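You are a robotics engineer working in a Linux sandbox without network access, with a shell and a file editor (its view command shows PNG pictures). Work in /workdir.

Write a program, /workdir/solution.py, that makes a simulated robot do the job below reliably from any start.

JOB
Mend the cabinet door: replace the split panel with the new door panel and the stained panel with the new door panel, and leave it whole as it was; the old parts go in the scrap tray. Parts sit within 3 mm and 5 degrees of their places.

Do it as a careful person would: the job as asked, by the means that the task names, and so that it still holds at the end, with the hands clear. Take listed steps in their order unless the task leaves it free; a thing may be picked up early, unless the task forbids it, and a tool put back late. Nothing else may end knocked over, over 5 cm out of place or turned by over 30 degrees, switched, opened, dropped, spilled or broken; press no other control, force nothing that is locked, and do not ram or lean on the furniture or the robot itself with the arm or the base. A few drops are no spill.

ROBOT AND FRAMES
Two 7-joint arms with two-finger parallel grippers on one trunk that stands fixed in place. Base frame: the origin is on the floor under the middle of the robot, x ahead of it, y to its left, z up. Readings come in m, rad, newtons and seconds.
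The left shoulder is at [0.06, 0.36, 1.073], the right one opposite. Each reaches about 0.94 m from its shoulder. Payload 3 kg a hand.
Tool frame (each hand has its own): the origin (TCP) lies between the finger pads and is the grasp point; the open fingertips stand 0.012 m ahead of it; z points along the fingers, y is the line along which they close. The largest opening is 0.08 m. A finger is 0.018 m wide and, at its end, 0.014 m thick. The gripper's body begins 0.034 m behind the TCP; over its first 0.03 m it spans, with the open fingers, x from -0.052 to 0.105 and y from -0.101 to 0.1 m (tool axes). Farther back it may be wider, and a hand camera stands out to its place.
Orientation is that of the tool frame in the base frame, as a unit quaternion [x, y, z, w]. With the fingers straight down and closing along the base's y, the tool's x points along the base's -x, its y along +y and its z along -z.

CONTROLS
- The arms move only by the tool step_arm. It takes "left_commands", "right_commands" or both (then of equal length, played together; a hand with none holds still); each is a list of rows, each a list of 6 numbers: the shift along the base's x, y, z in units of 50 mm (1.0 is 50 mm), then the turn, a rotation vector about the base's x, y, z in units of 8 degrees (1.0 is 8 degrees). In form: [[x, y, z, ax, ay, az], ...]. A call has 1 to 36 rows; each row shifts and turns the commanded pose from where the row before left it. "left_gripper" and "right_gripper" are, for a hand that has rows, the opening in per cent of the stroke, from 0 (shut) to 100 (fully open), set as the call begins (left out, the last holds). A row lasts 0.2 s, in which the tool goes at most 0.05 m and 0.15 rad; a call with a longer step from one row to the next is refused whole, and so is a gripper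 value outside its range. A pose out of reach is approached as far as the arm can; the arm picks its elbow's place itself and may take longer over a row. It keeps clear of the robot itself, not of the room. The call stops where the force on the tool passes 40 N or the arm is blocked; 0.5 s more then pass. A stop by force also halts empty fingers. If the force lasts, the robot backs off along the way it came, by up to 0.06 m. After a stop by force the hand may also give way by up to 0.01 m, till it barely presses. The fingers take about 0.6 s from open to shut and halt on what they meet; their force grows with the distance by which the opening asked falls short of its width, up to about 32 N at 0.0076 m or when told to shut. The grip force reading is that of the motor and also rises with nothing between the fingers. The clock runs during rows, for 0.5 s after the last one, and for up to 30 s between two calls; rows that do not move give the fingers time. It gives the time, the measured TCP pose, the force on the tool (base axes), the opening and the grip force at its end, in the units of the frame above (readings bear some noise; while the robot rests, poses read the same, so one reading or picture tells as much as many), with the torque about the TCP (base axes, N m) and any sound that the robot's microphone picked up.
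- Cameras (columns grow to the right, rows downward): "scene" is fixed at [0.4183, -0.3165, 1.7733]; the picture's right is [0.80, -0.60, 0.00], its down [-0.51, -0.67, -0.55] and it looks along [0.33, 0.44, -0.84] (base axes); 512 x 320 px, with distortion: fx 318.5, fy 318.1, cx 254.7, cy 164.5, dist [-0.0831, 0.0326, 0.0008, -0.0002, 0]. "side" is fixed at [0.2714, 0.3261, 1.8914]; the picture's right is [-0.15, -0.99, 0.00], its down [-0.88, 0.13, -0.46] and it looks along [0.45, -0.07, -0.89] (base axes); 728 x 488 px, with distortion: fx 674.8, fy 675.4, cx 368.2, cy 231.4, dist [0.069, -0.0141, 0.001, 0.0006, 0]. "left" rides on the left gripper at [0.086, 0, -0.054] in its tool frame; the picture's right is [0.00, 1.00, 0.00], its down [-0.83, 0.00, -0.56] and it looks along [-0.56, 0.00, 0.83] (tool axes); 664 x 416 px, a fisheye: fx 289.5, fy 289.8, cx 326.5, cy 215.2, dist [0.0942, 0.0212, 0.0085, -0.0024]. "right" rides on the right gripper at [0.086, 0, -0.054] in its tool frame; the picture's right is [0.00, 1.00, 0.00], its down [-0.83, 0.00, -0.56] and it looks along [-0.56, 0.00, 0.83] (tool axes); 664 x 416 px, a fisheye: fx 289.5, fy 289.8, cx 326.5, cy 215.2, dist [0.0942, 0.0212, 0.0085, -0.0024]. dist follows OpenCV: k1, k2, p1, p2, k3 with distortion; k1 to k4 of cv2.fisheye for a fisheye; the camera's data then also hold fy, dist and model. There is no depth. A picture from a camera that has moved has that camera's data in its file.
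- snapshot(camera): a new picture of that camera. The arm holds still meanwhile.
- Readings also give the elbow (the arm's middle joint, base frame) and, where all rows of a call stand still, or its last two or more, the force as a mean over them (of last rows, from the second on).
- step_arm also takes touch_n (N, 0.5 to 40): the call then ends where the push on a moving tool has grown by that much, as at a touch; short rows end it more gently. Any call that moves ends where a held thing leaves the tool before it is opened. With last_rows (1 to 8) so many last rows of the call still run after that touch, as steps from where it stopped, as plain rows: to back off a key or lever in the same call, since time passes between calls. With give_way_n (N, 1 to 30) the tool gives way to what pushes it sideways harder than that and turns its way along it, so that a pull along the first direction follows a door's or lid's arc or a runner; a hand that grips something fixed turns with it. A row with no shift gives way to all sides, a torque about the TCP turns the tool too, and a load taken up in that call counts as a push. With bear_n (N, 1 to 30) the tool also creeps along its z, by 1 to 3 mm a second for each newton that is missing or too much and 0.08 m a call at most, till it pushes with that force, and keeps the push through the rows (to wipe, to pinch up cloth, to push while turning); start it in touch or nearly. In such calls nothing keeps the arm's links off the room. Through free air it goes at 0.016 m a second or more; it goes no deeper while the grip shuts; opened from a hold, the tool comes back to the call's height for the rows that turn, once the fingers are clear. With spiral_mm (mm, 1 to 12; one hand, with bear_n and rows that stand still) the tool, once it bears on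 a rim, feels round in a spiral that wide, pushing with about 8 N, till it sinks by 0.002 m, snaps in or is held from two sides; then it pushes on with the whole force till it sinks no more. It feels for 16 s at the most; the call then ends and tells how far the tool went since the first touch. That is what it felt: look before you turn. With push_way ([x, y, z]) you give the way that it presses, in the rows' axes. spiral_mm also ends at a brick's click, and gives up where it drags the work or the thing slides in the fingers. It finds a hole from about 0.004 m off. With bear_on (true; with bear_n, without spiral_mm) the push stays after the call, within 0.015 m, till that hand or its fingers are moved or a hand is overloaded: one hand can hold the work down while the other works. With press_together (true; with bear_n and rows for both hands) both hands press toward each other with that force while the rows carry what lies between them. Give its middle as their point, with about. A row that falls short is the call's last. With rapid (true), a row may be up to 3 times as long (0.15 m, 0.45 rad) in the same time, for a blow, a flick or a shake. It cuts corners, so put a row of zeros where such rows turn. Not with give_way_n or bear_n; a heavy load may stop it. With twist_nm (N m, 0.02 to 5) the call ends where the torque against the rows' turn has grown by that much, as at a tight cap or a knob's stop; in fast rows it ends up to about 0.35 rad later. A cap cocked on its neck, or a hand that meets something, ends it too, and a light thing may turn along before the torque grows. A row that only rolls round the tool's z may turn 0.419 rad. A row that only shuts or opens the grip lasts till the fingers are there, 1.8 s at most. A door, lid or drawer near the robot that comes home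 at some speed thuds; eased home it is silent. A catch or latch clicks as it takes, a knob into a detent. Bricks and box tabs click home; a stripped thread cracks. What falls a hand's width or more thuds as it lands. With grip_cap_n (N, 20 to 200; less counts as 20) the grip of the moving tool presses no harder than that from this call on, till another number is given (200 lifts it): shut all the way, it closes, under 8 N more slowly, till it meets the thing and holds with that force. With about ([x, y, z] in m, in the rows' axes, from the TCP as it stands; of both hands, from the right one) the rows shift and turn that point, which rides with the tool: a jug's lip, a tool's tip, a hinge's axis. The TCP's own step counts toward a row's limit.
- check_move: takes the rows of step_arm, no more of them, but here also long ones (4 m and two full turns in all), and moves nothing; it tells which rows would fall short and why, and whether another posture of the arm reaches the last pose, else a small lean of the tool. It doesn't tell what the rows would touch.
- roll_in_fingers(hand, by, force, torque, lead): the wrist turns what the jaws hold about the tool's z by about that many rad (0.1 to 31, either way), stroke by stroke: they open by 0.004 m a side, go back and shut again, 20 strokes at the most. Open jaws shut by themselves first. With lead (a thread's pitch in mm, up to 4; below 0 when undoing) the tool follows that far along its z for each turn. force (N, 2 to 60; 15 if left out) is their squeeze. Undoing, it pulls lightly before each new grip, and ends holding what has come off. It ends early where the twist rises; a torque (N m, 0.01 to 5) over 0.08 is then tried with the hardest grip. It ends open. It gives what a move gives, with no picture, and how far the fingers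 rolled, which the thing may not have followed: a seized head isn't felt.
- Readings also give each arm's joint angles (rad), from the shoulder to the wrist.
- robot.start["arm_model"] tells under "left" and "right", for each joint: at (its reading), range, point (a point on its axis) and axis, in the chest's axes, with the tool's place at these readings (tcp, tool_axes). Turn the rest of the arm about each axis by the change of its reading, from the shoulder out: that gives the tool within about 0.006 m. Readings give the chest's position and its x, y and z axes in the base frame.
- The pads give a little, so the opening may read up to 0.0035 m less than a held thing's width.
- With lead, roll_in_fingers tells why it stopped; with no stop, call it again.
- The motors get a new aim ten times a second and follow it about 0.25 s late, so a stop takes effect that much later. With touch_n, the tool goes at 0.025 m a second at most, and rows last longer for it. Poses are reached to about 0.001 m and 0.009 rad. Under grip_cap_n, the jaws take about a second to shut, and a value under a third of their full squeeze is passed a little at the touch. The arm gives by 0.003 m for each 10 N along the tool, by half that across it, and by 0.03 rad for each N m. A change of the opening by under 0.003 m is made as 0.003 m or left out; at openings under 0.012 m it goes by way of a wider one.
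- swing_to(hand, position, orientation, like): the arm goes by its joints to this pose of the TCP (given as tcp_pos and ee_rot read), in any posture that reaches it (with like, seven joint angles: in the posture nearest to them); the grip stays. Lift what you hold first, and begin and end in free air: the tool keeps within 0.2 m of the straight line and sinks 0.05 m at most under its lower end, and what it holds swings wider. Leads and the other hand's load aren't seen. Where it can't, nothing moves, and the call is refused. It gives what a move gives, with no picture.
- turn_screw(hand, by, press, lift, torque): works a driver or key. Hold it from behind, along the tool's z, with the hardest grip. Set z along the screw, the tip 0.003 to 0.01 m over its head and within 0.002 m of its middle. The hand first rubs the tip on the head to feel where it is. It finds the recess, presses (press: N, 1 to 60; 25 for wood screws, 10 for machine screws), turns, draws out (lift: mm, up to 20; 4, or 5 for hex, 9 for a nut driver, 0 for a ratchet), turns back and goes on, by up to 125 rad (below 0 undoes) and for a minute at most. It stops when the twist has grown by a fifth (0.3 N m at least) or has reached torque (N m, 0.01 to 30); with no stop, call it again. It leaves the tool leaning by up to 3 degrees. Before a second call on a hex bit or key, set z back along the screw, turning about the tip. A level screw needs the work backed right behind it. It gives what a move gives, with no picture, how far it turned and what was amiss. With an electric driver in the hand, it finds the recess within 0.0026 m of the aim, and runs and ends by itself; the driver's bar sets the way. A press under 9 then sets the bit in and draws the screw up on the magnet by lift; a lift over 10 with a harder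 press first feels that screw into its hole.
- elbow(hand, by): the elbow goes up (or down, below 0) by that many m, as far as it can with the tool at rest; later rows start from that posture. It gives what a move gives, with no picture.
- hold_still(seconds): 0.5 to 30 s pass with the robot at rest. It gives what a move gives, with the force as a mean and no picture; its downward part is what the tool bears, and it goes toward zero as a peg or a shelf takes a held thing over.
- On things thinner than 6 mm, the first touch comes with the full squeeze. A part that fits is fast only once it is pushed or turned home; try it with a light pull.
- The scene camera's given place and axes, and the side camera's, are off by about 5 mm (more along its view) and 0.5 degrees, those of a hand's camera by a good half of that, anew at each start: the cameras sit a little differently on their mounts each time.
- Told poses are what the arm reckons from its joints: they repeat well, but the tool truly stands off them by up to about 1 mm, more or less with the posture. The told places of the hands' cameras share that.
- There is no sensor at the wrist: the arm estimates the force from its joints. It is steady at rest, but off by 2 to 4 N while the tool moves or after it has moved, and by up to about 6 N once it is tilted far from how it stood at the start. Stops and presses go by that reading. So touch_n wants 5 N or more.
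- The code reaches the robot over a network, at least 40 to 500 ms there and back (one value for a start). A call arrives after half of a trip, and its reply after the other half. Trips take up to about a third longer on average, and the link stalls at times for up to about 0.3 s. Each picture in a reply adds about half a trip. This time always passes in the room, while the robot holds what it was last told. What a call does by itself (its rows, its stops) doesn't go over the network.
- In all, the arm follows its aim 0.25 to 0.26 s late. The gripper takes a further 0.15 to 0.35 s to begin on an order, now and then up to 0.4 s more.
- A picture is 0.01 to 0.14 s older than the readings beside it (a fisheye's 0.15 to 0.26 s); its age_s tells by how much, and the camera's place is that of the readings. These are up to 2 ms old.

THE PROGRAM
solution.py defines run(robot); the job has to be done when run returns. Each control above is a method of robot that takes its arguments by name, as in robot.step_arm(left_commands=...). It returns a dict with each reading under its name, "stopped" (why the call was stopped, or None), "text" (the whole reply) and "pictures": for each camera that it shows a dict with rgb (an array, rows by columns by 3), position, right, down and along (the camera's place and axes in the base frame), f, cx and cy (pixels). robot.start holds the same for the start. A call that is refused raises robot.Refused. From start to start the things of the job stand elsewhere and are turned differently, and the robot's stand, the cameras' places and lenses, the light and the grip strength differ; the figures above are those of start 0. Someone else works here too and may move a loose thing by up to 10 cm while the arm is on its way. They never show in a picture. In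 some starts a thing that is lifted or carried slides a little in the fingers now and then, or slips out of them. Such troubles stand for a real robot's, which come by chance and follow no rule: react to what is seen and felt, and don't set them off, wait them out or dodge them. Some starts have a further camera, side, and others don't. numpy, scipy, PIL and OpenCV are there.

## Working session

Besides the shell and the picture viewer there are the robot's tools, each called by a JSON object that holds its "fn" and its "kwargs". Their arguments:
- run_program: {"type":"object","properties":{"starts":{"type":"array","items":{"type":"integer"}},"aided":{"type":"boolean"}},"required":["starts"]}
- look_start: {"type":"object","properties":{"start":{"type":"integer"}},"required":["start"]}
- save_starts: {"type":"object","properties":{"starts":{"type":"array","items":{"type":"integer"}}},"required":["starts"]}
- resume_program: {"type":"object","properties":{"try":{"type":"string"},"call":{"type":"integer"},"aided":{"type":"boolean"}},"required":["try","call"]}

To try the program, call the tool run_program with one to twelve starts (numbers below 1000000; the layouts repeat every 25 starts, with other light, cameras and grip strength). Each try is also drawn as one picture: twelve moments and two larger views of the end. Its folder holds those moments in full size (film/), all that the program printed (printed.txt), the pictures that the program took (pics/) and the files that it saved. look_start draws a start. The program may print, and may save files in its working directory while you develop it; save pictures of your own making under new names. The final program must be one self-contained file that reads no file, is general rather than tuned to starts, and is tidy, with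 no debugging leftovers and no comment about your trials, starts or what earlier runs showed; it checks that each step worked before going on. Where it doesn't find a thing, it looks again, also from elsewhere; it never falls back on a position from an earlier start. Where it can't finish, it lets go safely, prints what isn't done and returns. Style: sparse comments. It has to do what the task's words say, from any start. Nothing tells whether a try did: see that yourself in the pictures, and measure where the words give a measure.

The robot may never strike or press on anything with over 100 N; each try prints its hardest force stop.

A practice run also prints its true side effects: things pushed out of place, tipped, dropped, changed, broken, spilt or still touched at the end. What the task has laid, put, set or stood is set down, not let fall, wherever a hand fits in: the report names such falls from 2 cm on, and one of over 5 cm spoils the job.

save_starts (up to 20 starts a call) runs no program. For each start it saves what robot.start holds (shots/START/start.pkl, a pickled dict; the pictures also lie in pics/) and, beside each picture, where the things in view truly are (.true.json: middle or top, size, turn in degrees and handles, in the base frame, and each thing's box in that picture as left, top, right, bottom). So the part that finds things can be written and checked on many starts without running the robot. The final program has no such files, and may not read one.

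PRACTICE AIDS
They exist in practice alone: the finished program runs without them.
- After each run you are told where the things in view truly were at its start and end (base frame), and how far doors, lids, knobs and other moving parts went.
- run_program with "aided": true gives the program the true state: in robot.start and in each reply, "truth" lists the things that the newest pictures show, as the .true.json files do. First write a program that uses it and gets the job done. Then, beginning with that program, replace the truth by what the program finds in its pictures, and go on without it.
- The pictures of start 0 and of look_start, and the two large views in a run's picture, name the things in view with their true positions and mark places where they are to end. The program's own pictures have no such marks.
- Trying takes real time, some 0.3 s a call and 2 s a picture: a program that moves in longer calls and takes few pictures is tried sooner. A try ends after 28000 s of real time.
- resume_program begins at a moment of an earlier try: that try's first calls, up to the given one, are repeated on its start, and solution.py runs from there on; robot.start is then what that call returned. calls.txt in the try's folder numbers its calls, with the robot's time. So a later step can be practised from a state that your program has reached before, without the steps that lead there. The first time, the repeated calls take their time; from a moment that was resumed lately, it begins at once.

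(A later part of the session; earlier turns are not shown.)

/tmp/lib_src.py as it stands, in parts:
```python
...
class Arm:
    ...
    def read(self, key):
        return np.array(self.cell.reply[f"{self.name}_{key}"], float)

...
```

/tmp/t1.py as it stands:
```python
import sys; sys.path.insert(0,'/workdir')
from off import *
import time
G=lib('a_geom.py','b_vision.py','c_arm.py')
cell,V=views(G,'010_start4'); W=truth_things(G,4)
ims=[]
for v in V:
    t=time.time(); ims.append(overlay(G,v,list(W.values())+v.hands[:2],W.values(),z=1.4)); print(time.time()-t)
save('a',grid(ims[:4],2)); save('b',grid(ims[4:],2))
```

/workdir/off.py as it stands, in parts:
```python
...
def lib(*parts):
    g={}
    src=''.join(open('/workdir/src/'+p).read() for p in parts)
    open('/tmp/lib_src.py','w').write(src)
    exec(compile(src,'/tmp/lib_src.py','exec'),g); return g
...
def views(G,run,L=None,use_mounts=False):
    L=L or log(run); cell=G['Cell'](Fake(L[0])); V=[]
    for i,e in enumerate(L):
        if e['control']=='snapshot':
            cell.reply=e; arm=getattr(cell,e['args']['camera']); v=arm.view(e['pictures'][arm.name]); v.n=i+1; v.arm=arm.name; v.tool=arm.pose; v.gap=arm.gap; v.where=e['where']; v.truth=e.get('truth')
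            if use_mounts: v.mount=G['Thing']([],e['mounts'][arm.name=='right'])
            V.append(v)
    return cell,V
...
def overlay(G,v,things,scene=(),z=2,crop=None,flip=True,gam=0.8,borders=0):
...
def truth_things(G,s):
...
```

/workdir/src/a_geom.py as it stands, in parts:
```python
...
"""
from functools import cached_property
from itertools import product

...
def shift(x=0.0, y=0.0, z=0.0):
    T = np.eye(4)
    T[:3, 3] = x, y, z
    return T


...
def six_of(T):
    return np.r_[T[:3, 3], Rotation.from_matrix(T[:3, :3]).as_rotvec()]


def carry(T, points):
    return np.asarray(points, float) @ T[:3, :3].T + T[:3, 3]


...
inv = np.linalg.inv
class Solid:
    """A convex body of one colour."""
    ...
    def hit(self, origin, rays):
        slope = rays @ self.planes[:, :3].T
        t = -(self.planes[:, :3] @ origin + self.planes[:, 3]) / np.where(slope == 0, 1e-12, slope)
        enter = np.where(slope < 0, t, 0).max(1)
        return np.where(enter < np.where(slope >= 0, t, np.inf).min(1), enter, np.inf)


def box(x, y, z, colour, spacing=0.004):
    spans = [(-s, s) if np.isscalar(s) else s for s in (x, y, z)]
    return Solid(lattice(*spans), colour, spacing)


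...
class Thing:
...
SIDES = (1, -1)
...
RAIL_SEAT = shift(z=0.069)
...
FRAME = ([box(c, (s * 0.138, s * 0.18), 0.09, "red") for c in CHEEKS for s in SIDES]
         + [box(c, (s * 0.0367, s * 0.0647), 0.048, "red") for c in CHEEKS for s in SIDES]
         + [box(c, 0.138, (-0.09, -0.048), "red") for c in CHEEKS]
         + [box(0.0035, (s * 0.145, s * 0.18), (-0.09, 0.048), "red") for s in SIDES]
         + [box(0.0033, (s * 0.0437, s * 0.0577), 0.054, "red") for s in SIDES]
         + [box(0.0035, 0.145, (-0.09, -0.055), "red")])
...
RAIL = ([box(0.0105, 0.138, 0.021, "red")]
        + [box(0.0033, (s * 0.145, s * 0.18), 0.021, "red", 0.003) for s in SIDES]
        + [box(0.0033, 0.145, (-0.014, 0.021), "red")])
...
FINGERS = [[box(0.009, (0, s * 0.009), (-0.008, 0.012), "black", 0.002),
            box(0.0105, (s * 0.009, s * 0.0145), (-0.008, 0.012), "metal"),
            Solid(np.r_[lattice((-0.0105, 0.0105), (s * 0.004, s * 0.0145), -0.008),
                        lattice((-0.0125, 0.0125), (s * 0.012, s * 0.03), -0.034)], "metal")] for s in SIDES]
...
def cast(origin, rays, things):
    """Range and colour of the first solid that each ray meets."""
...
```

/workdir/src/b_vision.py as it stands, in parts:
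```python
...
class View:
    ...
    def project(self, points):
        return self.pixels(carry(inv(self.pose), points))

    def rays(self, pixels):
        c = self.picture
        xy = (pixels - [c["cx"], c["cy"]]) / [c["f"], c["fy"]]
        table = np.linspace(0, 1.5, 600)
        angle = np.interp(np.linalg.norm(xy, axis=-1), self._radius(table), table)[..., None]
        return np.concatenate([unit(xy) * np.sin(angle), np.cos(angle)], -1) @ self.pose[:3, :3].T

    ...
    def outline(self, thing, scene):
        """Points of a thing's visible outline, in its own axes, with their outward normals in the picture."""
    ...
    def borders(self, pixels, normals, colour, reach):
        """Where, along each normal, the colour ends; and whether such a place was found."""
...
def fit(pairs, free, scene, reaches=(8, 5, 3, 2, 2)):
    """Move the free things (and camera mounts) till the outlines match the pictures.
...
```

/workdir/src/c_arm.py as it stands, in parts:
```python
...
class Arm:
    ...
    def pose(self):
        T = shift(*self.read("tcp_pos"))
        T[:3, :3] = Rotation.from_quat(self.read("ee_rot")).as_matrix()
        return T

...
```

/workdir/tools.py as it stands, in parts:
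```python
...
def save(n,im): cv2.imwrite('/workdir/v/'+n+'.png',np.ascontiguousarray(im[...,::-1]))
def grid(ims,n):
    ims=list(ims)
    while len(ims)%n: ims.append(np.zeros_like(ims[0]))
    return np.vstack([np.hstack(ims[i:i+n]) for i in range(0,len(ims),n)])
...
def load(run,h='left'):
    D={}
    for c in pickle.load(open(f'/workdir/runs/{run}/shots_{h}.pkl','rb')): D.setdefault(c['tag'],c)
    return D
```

View /workdir/v/a.png

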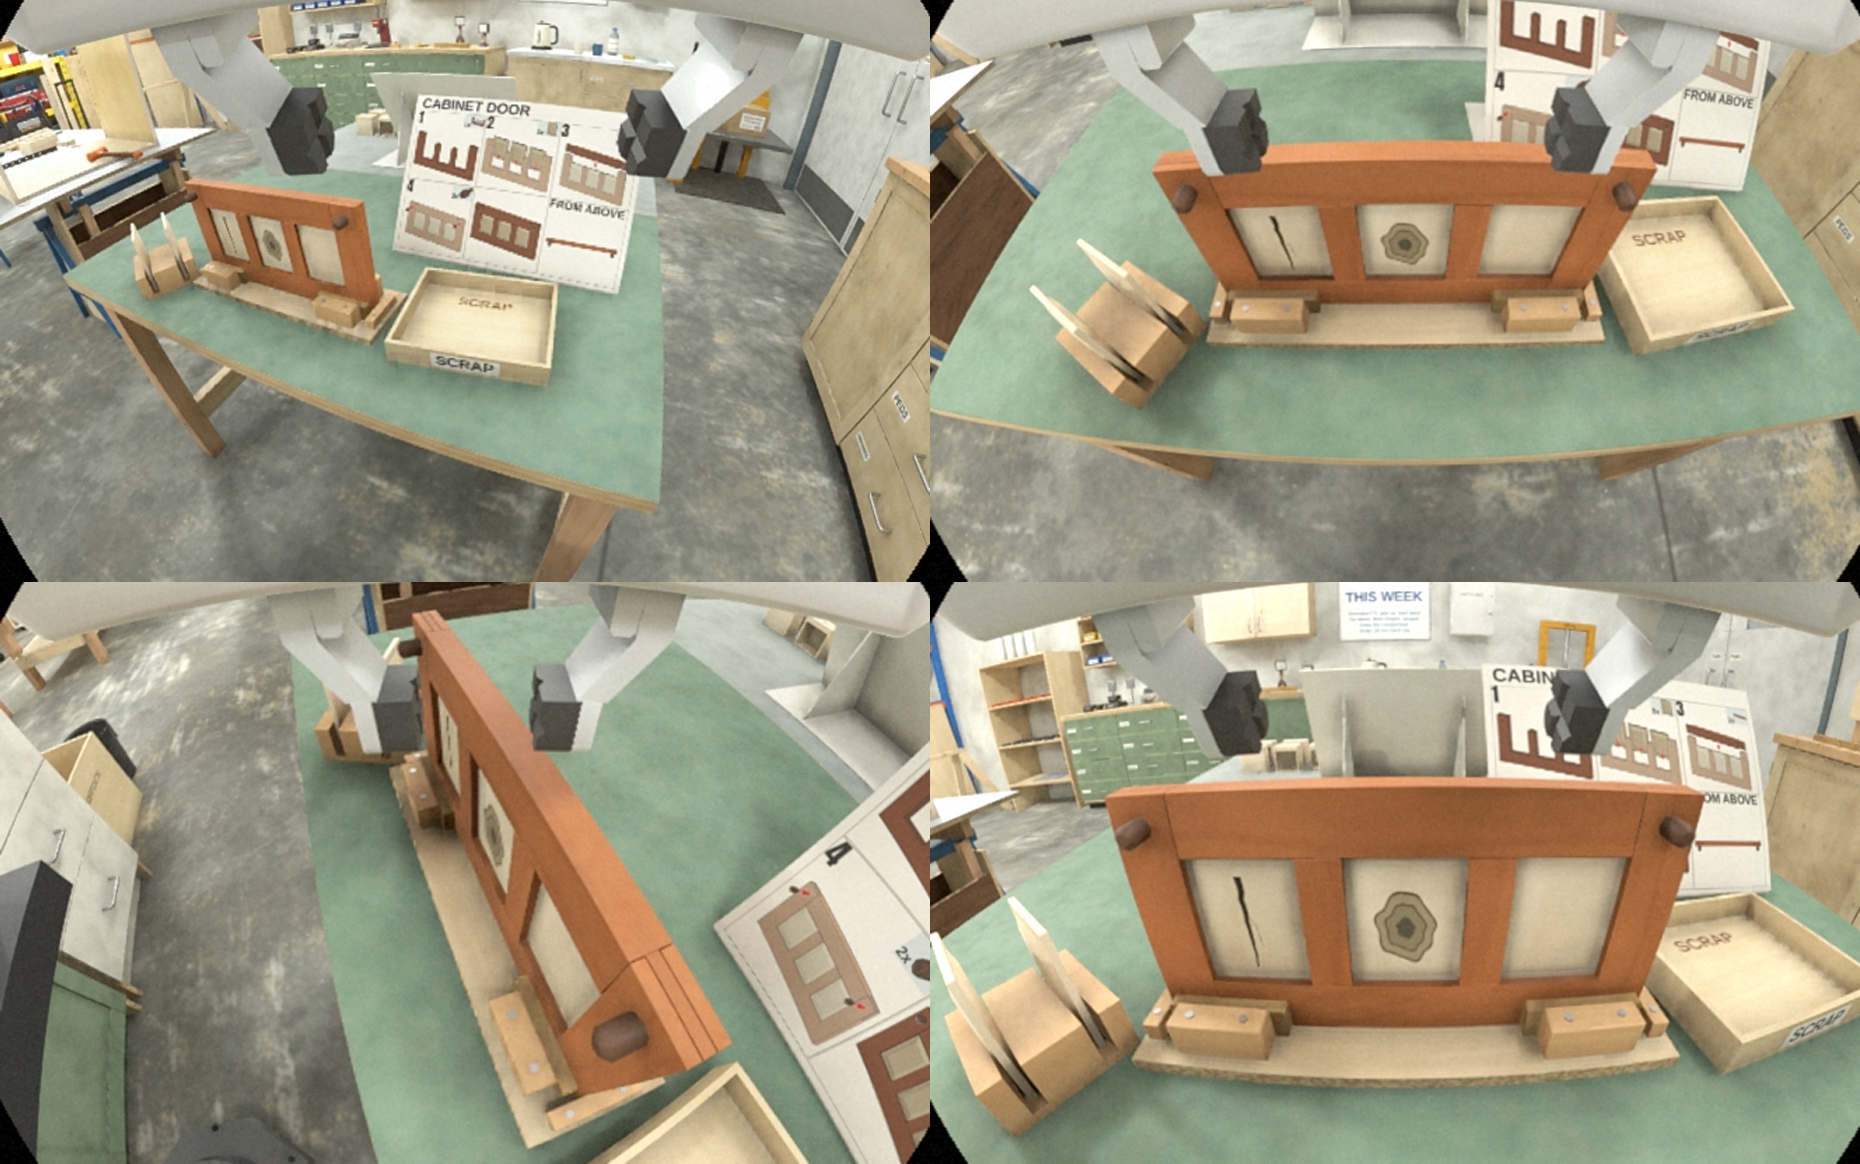

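View /workdir/v/b.png

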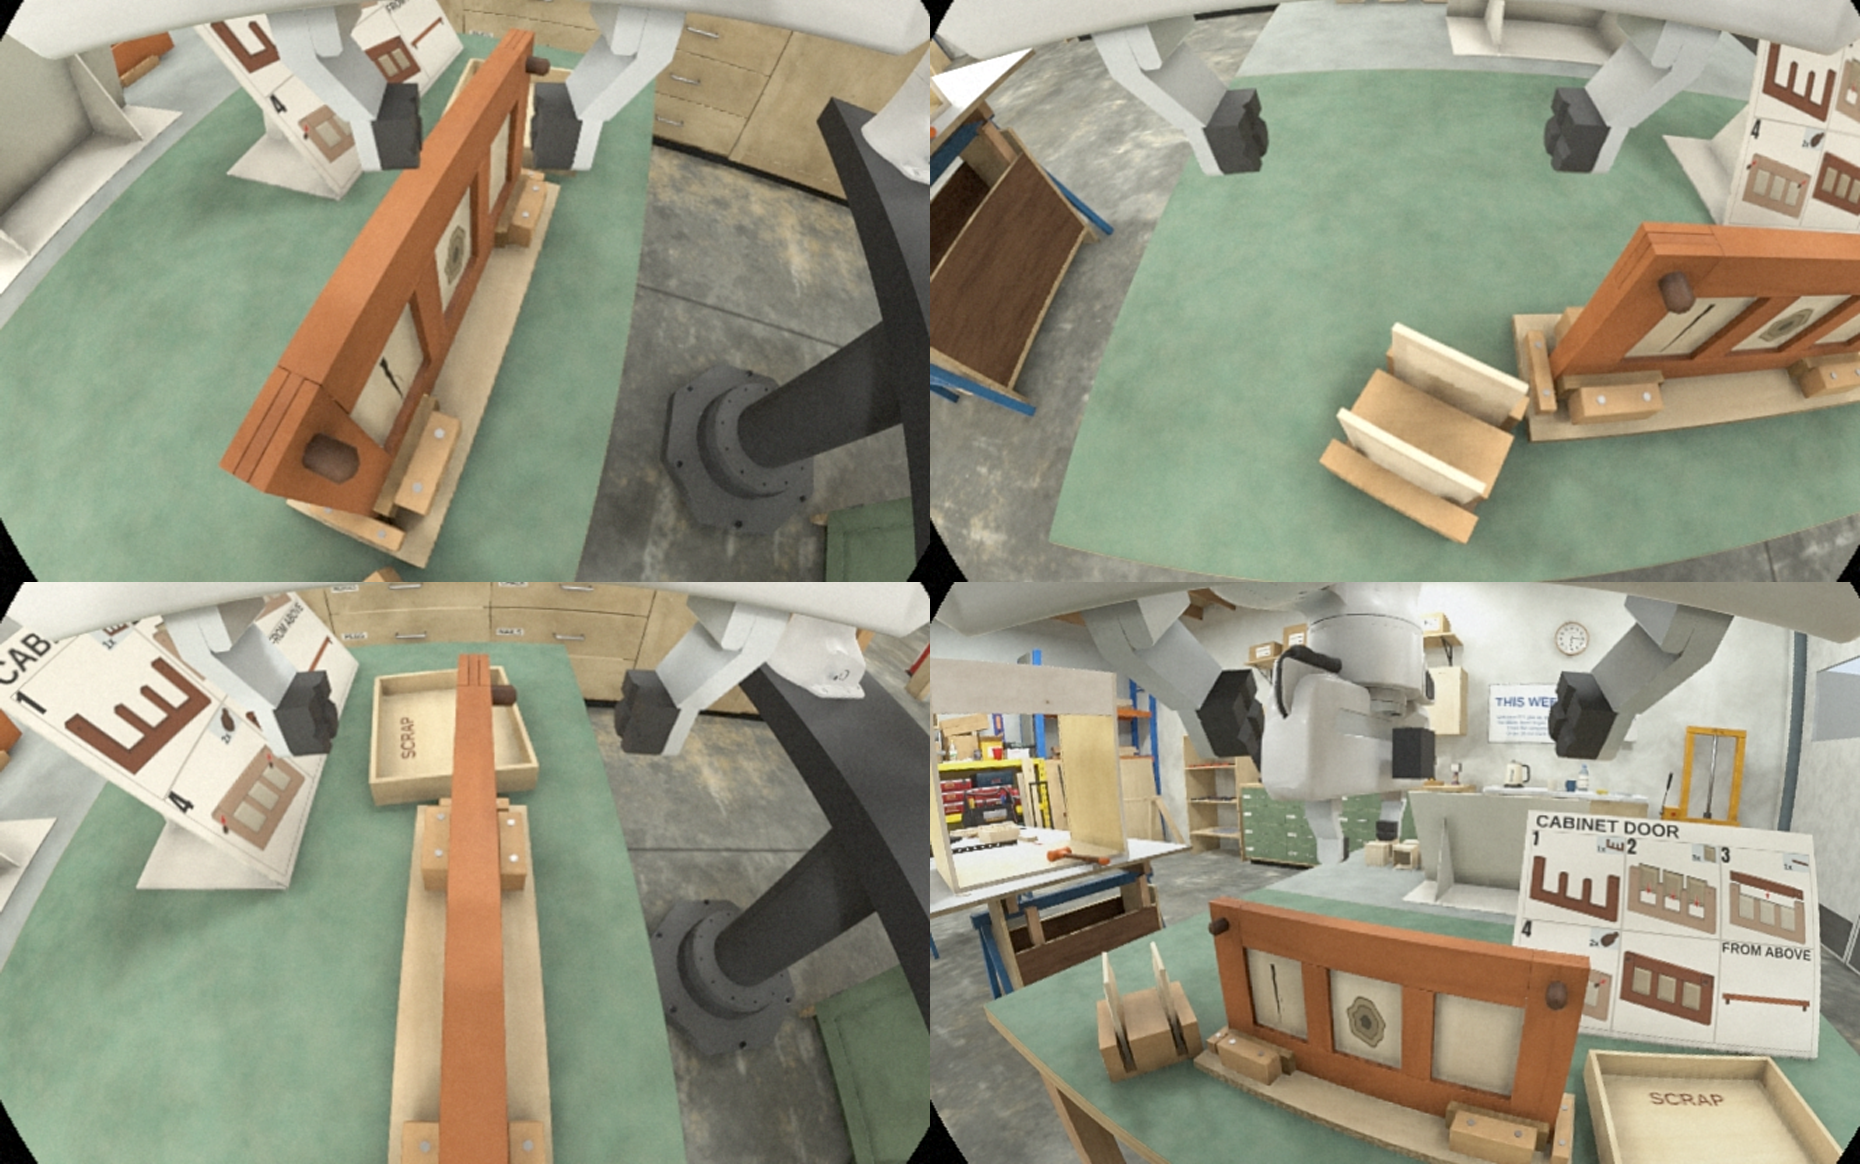

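```bash
cd /workdir && cat > /tmp/t2.py <<'E'
import sys; sys.path.insert(0,'/workdir')
from off import *
G=lib('a_geom.py','b_vision.py','c_arm.py'); globals().update({k:v for k,v in G.items() if not k.startswith('__')})
cell,V=views(G,'010_start4'); W=truth_things(G,4)
v=V[3]
for k,t in W.items(): print(k,len(v.outline(t,list(W.values()))[0]))
t=W['rail']
print(v.project(carry(t.pose,t.solids[0].corners)))
print(tools.project(v.picture,carry(t.pose,t.solids[0].corners)))
print(carry(inv(v.tool),v.pose[:3,3]))
px=v.project(carry(t.pose,[[0,0,0.]]))
print(cast(v.pose[:3,3],v.rays(px),[t]),cast(v.pose[:3,3],v.rays(px),v.hands),cast(v.pose[:3,3],v.rays(px),v.others))
E
python3 /tmp/t2.py
```

```text
frame 0
jig 0
rail 0
stand 0
tray 0
p0 0
p1 0
p2 0
g0 0
g1 0
n0 0
n1 0
[[160.87375199 217.35308329]
 [149.49694679 265.96774906]
 [492.0312776  217.29169357]
 [503.37601843 266.02597828]
 [172.264815   227.42342303]
 [162.68515439 273.04784886]
 [480.69182125 227.38721051]
 [490.23797685 273.11372813]]
[[160.86839933 217.35310606]
 [149.49144938 265.96727442]
 [492.03543602 217.29174025]
 [503.38048844 266.02585281]
 [172.25962737 227.42336021]
 [162.67982597 273.04735478]
 [480.69566436 227.38723077]
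 [490.24209891 273.11360558]]
[ 0.08562933  0.00043965 -0.05409949]
(array([0.2133592]), array(['red'], dtype='<U8')) (array([0.]), array(['metal'], dtype='<U8')) (array([inf]), array([''], dtype='<U8'))
```

```bash
cd /workdir && python3 - <<'E'
p='src/a_geom.py'; s=open(p).read()
s=s.replace("return np.where(enter < np.where(slope >= 0, t, np.inf).min(1), enter, np.inf)","return np.where((0 < enter) & (enter < np.where(slope >= 0, t, np.inf).min(1)), enter, np.inf)")
s=s.replace("from functools import cached_property\n","")
open(p,'w').write(s)
E
python3 /tmp/t1.py
```

```text
0.07604527473449707
0.07024550437927246
0.0755155086517334
0.07218718528747559
0.07137203216552734
0.06461620330810547
0.060340166091918945
0.0672459602355957
```

View /workdir/v/a.png

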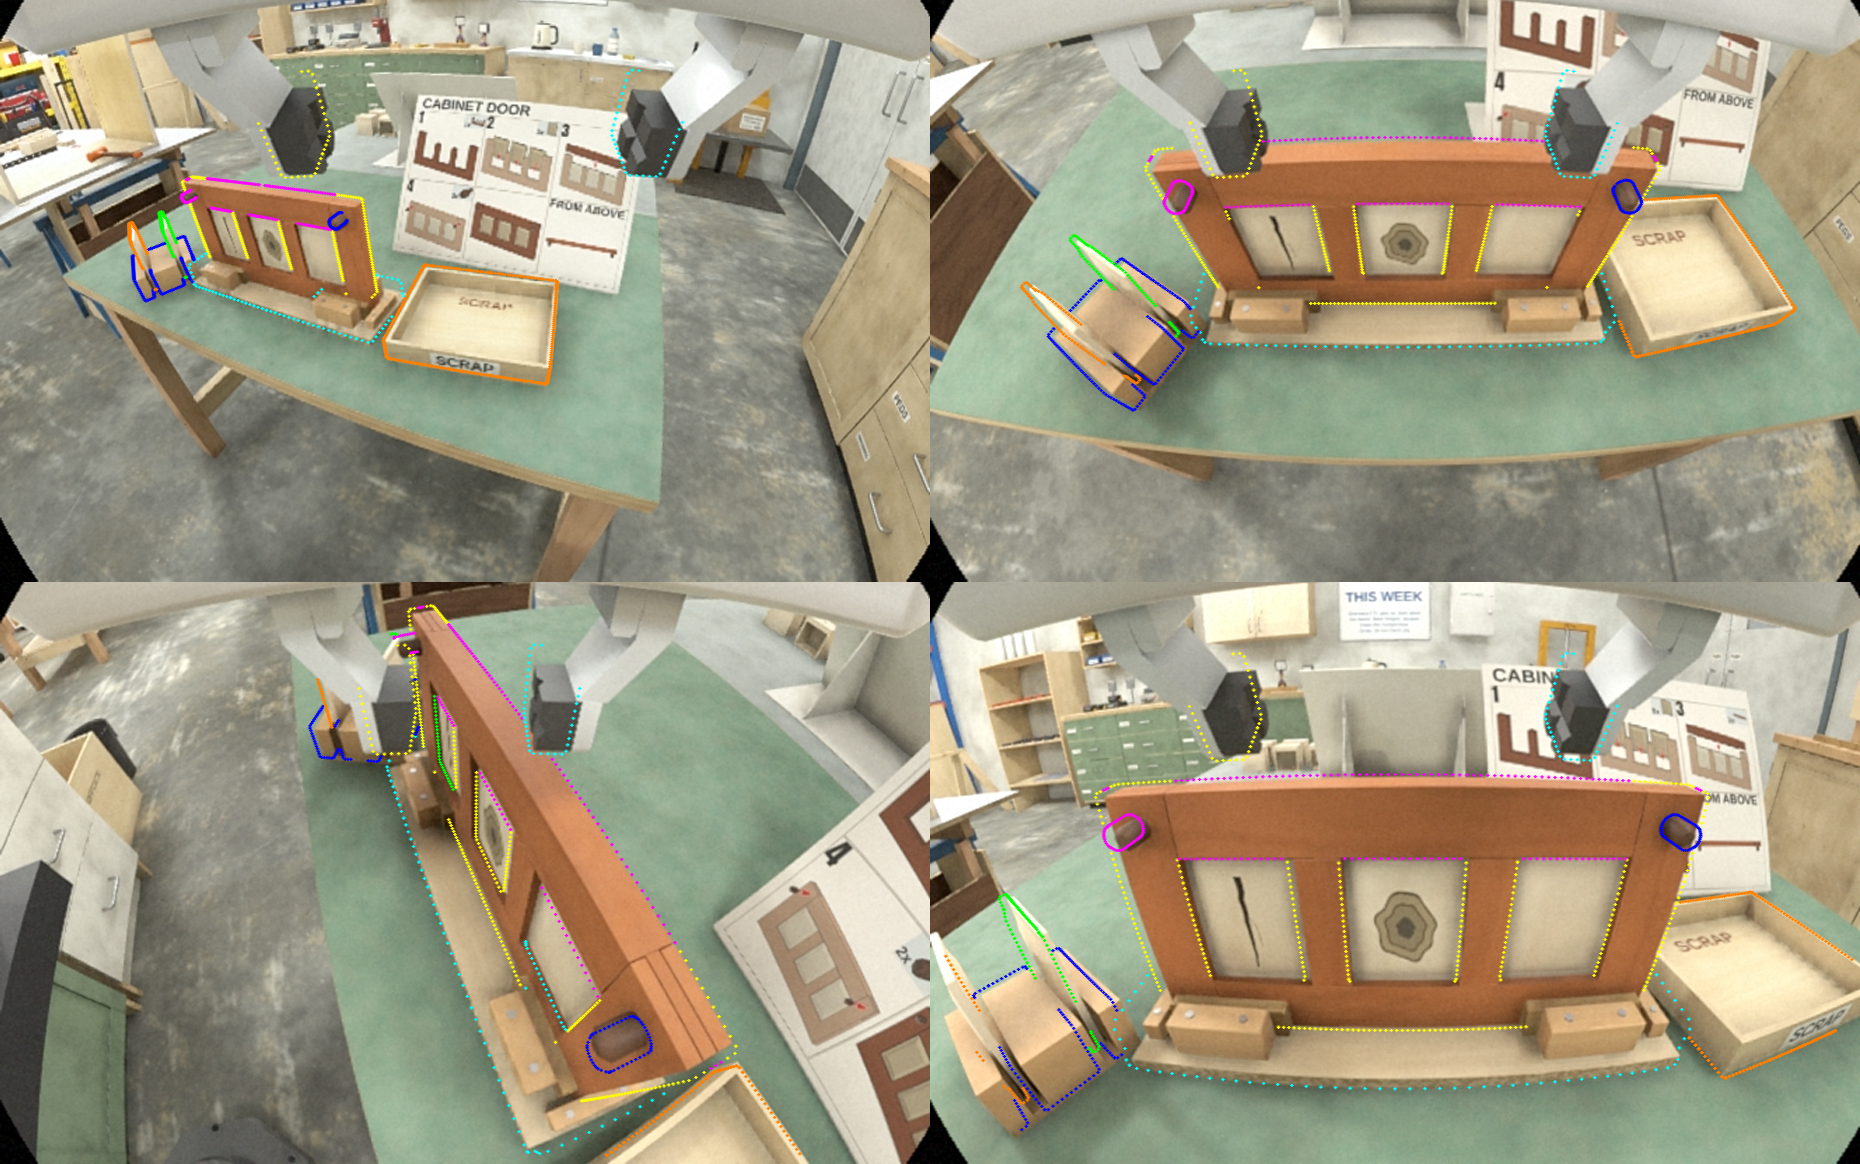

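```bash
cd /workdir && cat > /tmp/t3.py <<'E'
import sys; sys.path.insert(0,'/workdir')
from off import *
import time
np.set_printoptions(precision=2,suppress=True,linewidth=200)
G=lib('a_geom.py','b_vision.py','c_arm.py'); globals().update({k:v for k,v in G.items() if not k.startswith('__')})
def mm(T): s=six_of(T); return np.r_[s[:3]*1000,np.degrees(s[3:])]
def moved(solids,T): return [Solid(carry(T,s.corners),s.colour) for s in solids]
DOOR=FRAME+moved(RAIL,RAIL_SEAT)
ims=[]
for s in (4,19,8,22,9,13,17,0):
    cell,V=views(G,'010_start%d'%s); W=truth_things(G,s)
    D=W['frame'].pose; door=Thing(DOOR,D@shift(0.002,-0.002,0.001))
    scene=[t for k,t in W.items() if k not in('frame','rail')]
    t=time.time()
    LV=[v for v in V if v.arm=='left']; RV=[v for v in V if v.arm=='right']
    ta=fit([(v,door) for v in LV],{door:(5,5,5,1,1,2),cell.left.mount:(3,3,4,.4,.4,.4)},scene)
    t1=time.time()-t
    tb=fit([(v,door) for v in RV],{cell.right.mount:(3,3,4,.4,.4,.4)},scene)
    print(s,'door',mm(inv(D)@door.pose),'L',mm(cell.left.mount.pose),'R',mm(cell.right.mount.pose),(ta[:,0]/ta[:,1]),(tb[:,0]/tb[:,1]),round(t1,1))
    pickle.dump((cell.left.mount.pose,cell.right.mount.pose,door.pose),open('/tmp/m%d.pkl'%s,'wb'))
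    if s==4:
        ims=[overlay(G,v,[door]+scene+v.hands[:2],scene+[door],z=1.4) for v in V]
        save('a',grid(ims[1:5],2))
E
python3 /tmp/t3.py
```

```text
4 door [ 0.53  0.57 -0.13 -0.06 -0.07 -0.  ] L [ 1.17 -0.58 -5.24 -0.21  0.25  0.14] R [ 2.23  1.44 -2.01 -0.16 -0.01 -0.22] [0.98 0.81 0.98 0.97 0.97 0.98] [0.97 0.99] 0.4
19 door [-0.91 -0.37 -1.12 -0.06  0.25  0.09] L [-0.27  0.29  3.47  0.05  0.15 -0.14] R [ 1.62  0.78 -0.13 -0.24 -0.07  0.17] [0.9  0.93 0.94 0.97 0.98 0.99] [0.78 0.98] 0.4
8 door [ 0.39  1.14 -0.82  0.04 -0.09  0.12] L [ 3.27 -1.21  0.42  0.04  0.06 -0.22] R [ 1.69 -0.76  1.91  0.   -0.05 -0.01] [0.95 0.86 0.96 0.97 0.98 0.99] [0.83 0.98] 0.4
22 door [ 1.38 -0.07 -1.13 -0.12 -0.13  0.21] L [ 4.51 -0.01  3.02  0.28  0.46  0.04] R [ 1.3  -4.02  3.65 -0.16  0.3  -0.02] [0.89 0.73 0.96 0.95 0.97 0.95] [0.84 0.97] 0.4
9 door [-0.08  0.3  -0.39 -0.03  0.05 -0.16] L [-3.87  1.49  2.42  0.11 -0.22 -0.33] R [ 0.93 -0.35 -4.54 -0.06  0.06 -0.35] [0.99 0.92 0.98 0.99 0.95 0.98] [0.95 0.98] 0.4
13 door [-0.06  0.24 -0.48  0.08  0.01  0.13] L [ 0.72 -1.58 -5.18 -0.21 -0.01 -0.07] R [ 3.86  1.14  2.37  0.14 -0.3   0.41] [0.97 0.92 0.96 0.98 0.96 0.98] [0.86 0.98] 0.4
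17 door [ 0.36  0.85 -1.5   0.1  -0.08  0.01] L [ 0.68 -0.57  1.11 -0.13  0.03  0.21] R [-8.   -6.98 -5.28 -0.71  0.45  0.43] [0.8  0.82 0.96 0.96 0.97 0.96] [0.63 0.62] 0.4
0 door [ 0.24 -0.45 -0.66 -0.07 -0.14  0.01] L [-0.1  -3.52  7.07 -0.   -0.1  -0.27] R [ 1.51 -1.85 -0.82 -0.16  0.21  0.15] [0.96 0.88 0.96 0.96 0.96 0.98] [0.88 1.  ] 0.5
```

```bash
cd /workdir && cat > /tmp/t4.py <<'E'
import sys; sys.path.insert(0,'/workdir')
from off import *
G=lib('a_geom.py','b_vision.py','c_arm.py'); globals().update({k:v for k,v in G.items() if not k.startswith('__')})
ims=[]
for s in (4,9,13,0):
    cell,V=views(G,'010_start%d'%s); 
    cell.left.mount.pose,cell.right.mount.pose,D=pickle.load(open('/tmp/m%d.pkl'%s,'rb'))
    for v in (V[2],V[5]):
        for f in v.hands[:2]:
            c=v.project(carry(f.pose,[[0,0,0.]]))[0]
            ims.append(overlay(G,v,[f],[],z=4,crop=(c[0]-55,c[1]-50,c[0]-55+110,c[1]-50+100))[:400,:440])
ims=[np.pad(i,((0,400-i.shape[0]),(0,440-i.shape[1]),(0,0))) for i in ims]
save('a',grid(ims[:12],4))
E
python3 /tmp/t4.py
```

```text
(no output)
```

View /workdir/v/a.png

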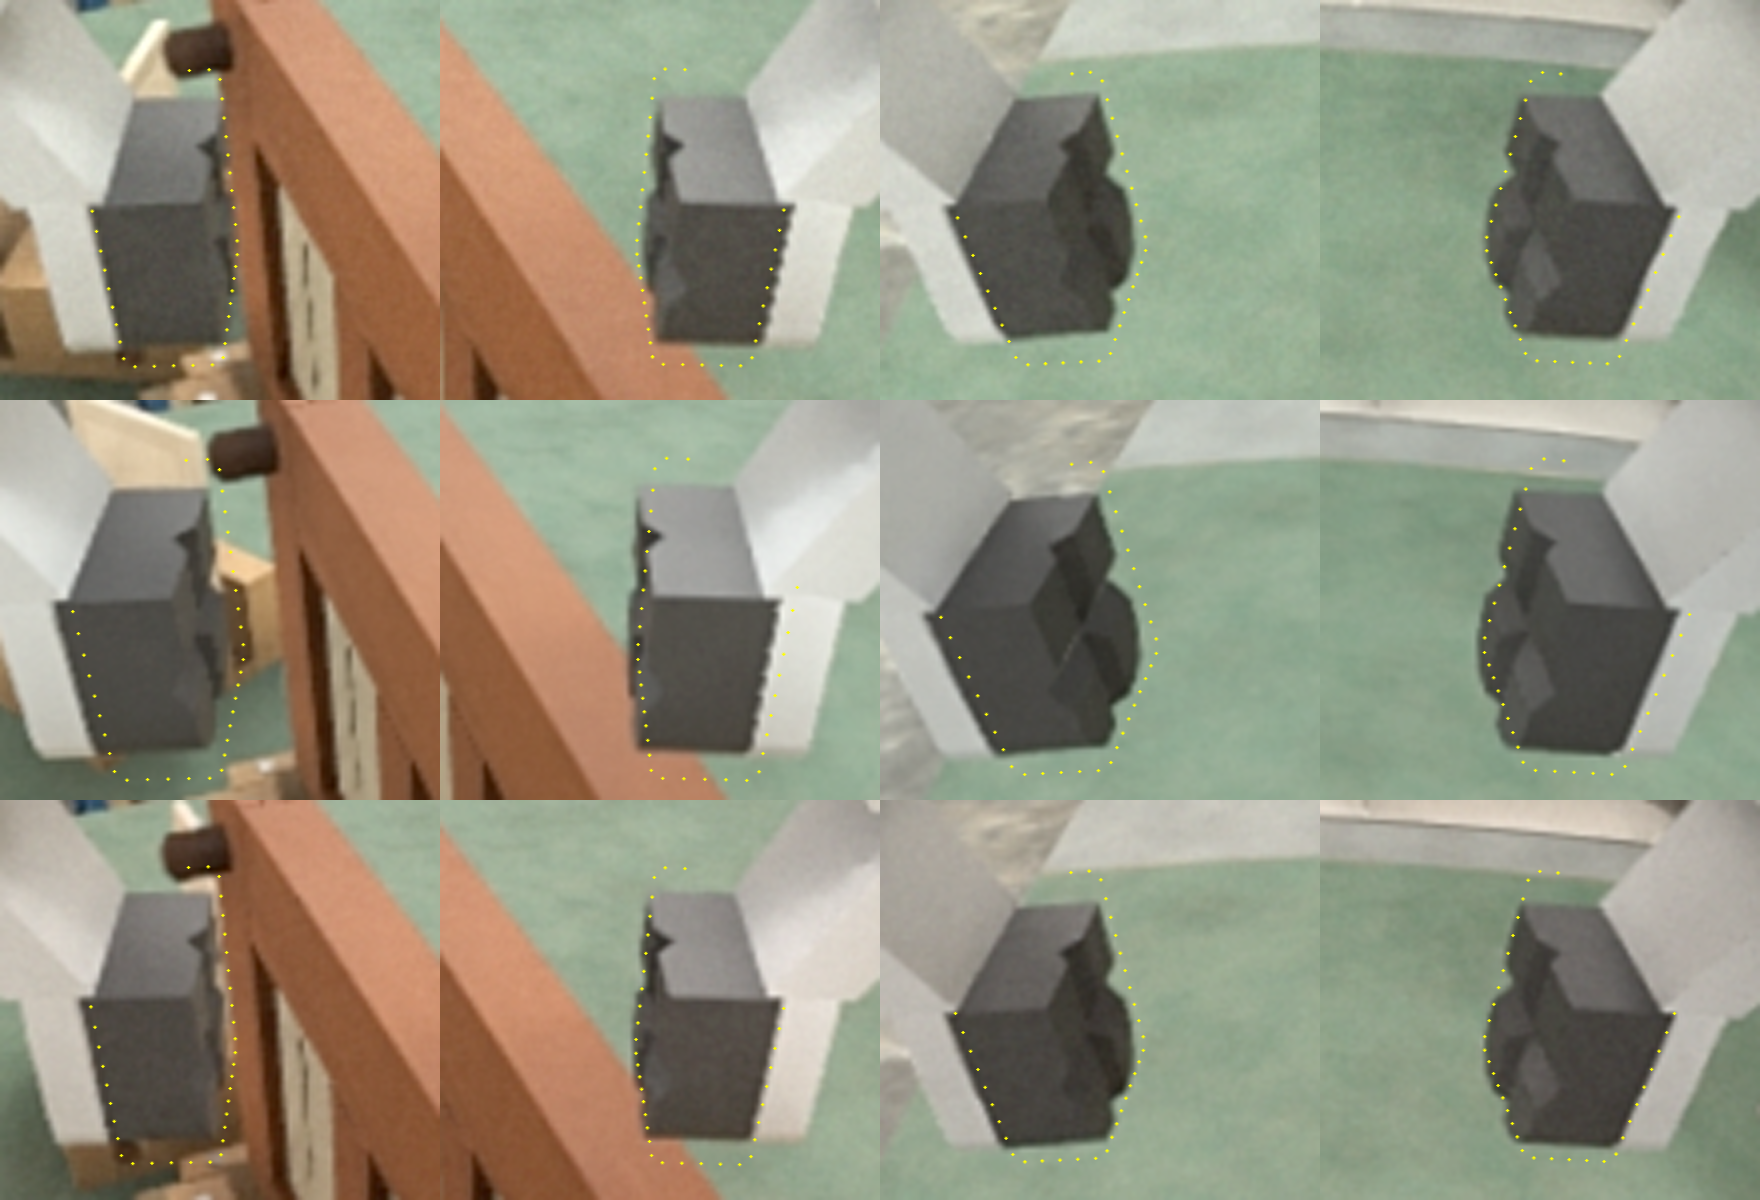

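```bash
cd /workdir && cat > /tmp/t5.py <<'E'
import sys; sys.path.insert(0,'/workdir')
from off import *
from scipy.optimize import least_squares
np.set_printoptions(precision=2,suppress=True,linewidth=200)
G=lib('a_geom.py','b_vision.py','c_arm.py'); globals().update({k:v for k,v in G.items() if not k.startswith('__')})
def mm(T): s=six_of(T); return np.r_[s[:3]*1000,np.degrees(s[3:])]
def moved(solids,T): return [Solid(carry(T,s.corners),s.colour) for s in solids]
DOOR=FRAME+moved(RAIL,RAIL_SEAT)
S={}
for s in (4,19,8,22,9,13,17,0):
    cell,V=views(G,'010_start%d'%s); W=truth_things(G,s)
    cell.left.mount.pose,cell.right.mount.pose,D=pickle.load(open('/tmp/m%d.pkl'%s,'rb'))
    S[s]=(cell,[v for v in V if v.arm=='left'],Thing(DOOR,D),[t for k,t in W.items() if k not in('frame','rail')],W['frame'].pose)
P=np.array([-9,9,0,9,-6.5,9.5])/1000
def setpads(P):
    for f,s in zip(FINGERS,SIDES): f[0]=box(P[:2],s*P[2:4],P[4:],'black',0.002)
for it in range(5):
    setpads(P); marks=[]
    for s,(cell,V,door,scene,D) in S.items():
        if it>=2:
            ta=fit([(v,t) for v in V for t in [door]+v.hands[:2]],{door:(5,5,5,1,1,2),cell.left.mount:(3,3,4,.4,.4,.4)},scene,reaches=(5,3,2,2))
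            if it==4: print(s,mm(inv(D)@door.pose),mm(cell.left.mount.pose),ta[:,0]/ta[:,1])
        for v in V:
            for f,sd in zip(v.hands[:2],SIDES):
                p,n=v.outline(f,[]); at=v.project(carry(f.pose,p)); o,ok=v.borders(at,n,'black',6 if it<2 else 3)
                u=(p*[1,sd,1]-P[::2])/(P[1::2]-P[::2])
                marks.append((v,f,sd,u[ok],n[ok],((at*n).sum(1)+o)[ok]))
    def res(q):
        Q=q/1000
        return np.r_[np.concatenate([(v.project(carry(f.pose,(Q[::2]+u*(Q[1::2]-Q[::2]))*[1,sd,1]))*n).sum(1)-g for v,f,sd,u,n,g in marks]),(q[:2]-[-9,9])*3]
    r=least_squares(res,P*1000,loss='cauchy',f_scale=1.5); P=r.x/1000; print(r.x,np.median(abs(r.fun)),len(r.fun))
setpads(P); ims=[]
for s in (4,9,22):
    V=S[s][1]
    for v in (V[1],V[4]):
        for f in v.hands[:2]:
            c=v.project(carry(f.pose,[[0,0,0.]]))[0]
            ims.append(overlay(G,v,[f],[],z=4,crop=(c[0]-55,c[1]-50,c[0]-55+110,c[1]-50+100),borders=3)[:400,:440])
ims=[np.pad(i,((0,400-i.shape[0]),(0,440-i.shape[1]),(0,0))) for i in ims]
save('a',grid(ims[:12],4))
E
python3 /tmp/t5.py
```

```text
[-7.91  7.23  0.02 10.2  -5.49 11.33] 1.278516698901825 2818
[ -8.93   5.32   0.4  -10.38  -4.92  12.74] 1.163548906011016 2180
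[ -8.97   5.79   0.62 -10.24  -4.47  11.96] 1.1173022243122261 500
[-8.93  6.32  0.65 -9.43 -4.4  11.63] 1.1069237541178154 529
4 [ 0.5   0.59  0.05 -0.05 -0.08 -0.  ] [ 1.04 -0.47 -5.41 -0.22  0.28  0.15] [0.97 0.   0.15 0.79 0.07 0.11 0.97 0.   0.07 0.95 0.   0.   0.96 0.   0.17 0.98 0.   0.11]
19 [-0.88 -0.38 -1.09 -0.08  0.28  0.09] [-0.14  0.36  3.45  0.06  0.13 -0.14] [0.9  0.13 0.2  0.92 0.13 0.02 0.96 0.   0.11 0.96 0.   0.02 0.97 0.17 0.22 0.99 0.11 0.07]
8 [ 0.34  1.14 -0.75  0.05 -0.11  0.12] [ 3.08 -1.17  0.36  0.04  0.1  -0.21] [0.94 0.07 0.09 0.83 0.   0.   0.96 0.02 0.17 0.96 0.   0.02 0.97 0.   0.2  0.99 0.07 0.09]
22 [ 1.29 -0.04 -0.76 -0.07 -0.08  0.19] [4.35 0.54 2.66 0.35 0.5  0.07] [0.87 0.09 0.17 0.77 0.04 0.04 0.96 0.   0.17 0.93 0.   0.02 0.95 0.15 0.09 0.95 0.   0.02]
9 [-0.13  0.3  -0.45 -0.02  0.03 -0.15] [-4.04  1.45  2.48  0.12 -0.19 -0.32] [0.98 0.   0.07 0.91 0.   0.   0.98 0.   0.09 0.97 0.   0.   0.94 0.   0.04 0.99 0.   0.09]
13 [-0.13  0.26 -0.42  0.13 -0.    0.14] [ 0.47 -1.5  -5.25 -0.2   0.03 -0.05] [0.96 0.07 0.09 0.91 0.07 0.04 0.96 0.   0.15 0.97 0.   0.   0.96 0.13 0.07 0.98 0.11 0.04]
17 [ 0.42  0.82 -1.75  0.12 -0.22  0.02] [ 0.41 -1.13  1.38 -0.22  0.07  0.23] [0.75 0.11 0.04 0.82 0.04 0.   0.96 0.04 0.13 0.96 0.   0.04 0.93 0.11 0.07 0.97 0.09 0.09]
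0 [ 0.17 -0.43 -0.45 -0.04 -0.14  0.01] [-0.28 -3.28  6.87  0.02 -0.06 -0.25] [0.93 0.11 0.15 0.88 0.13 0.04 0.96 0.04 0.13 0.96 0.   0.   0.96 0.13 0.09 0.98 0.11 0.09]
[-8.94  6.78  0.58 -9.44 -4.44 11.44] 1.0685532510971143 539
```

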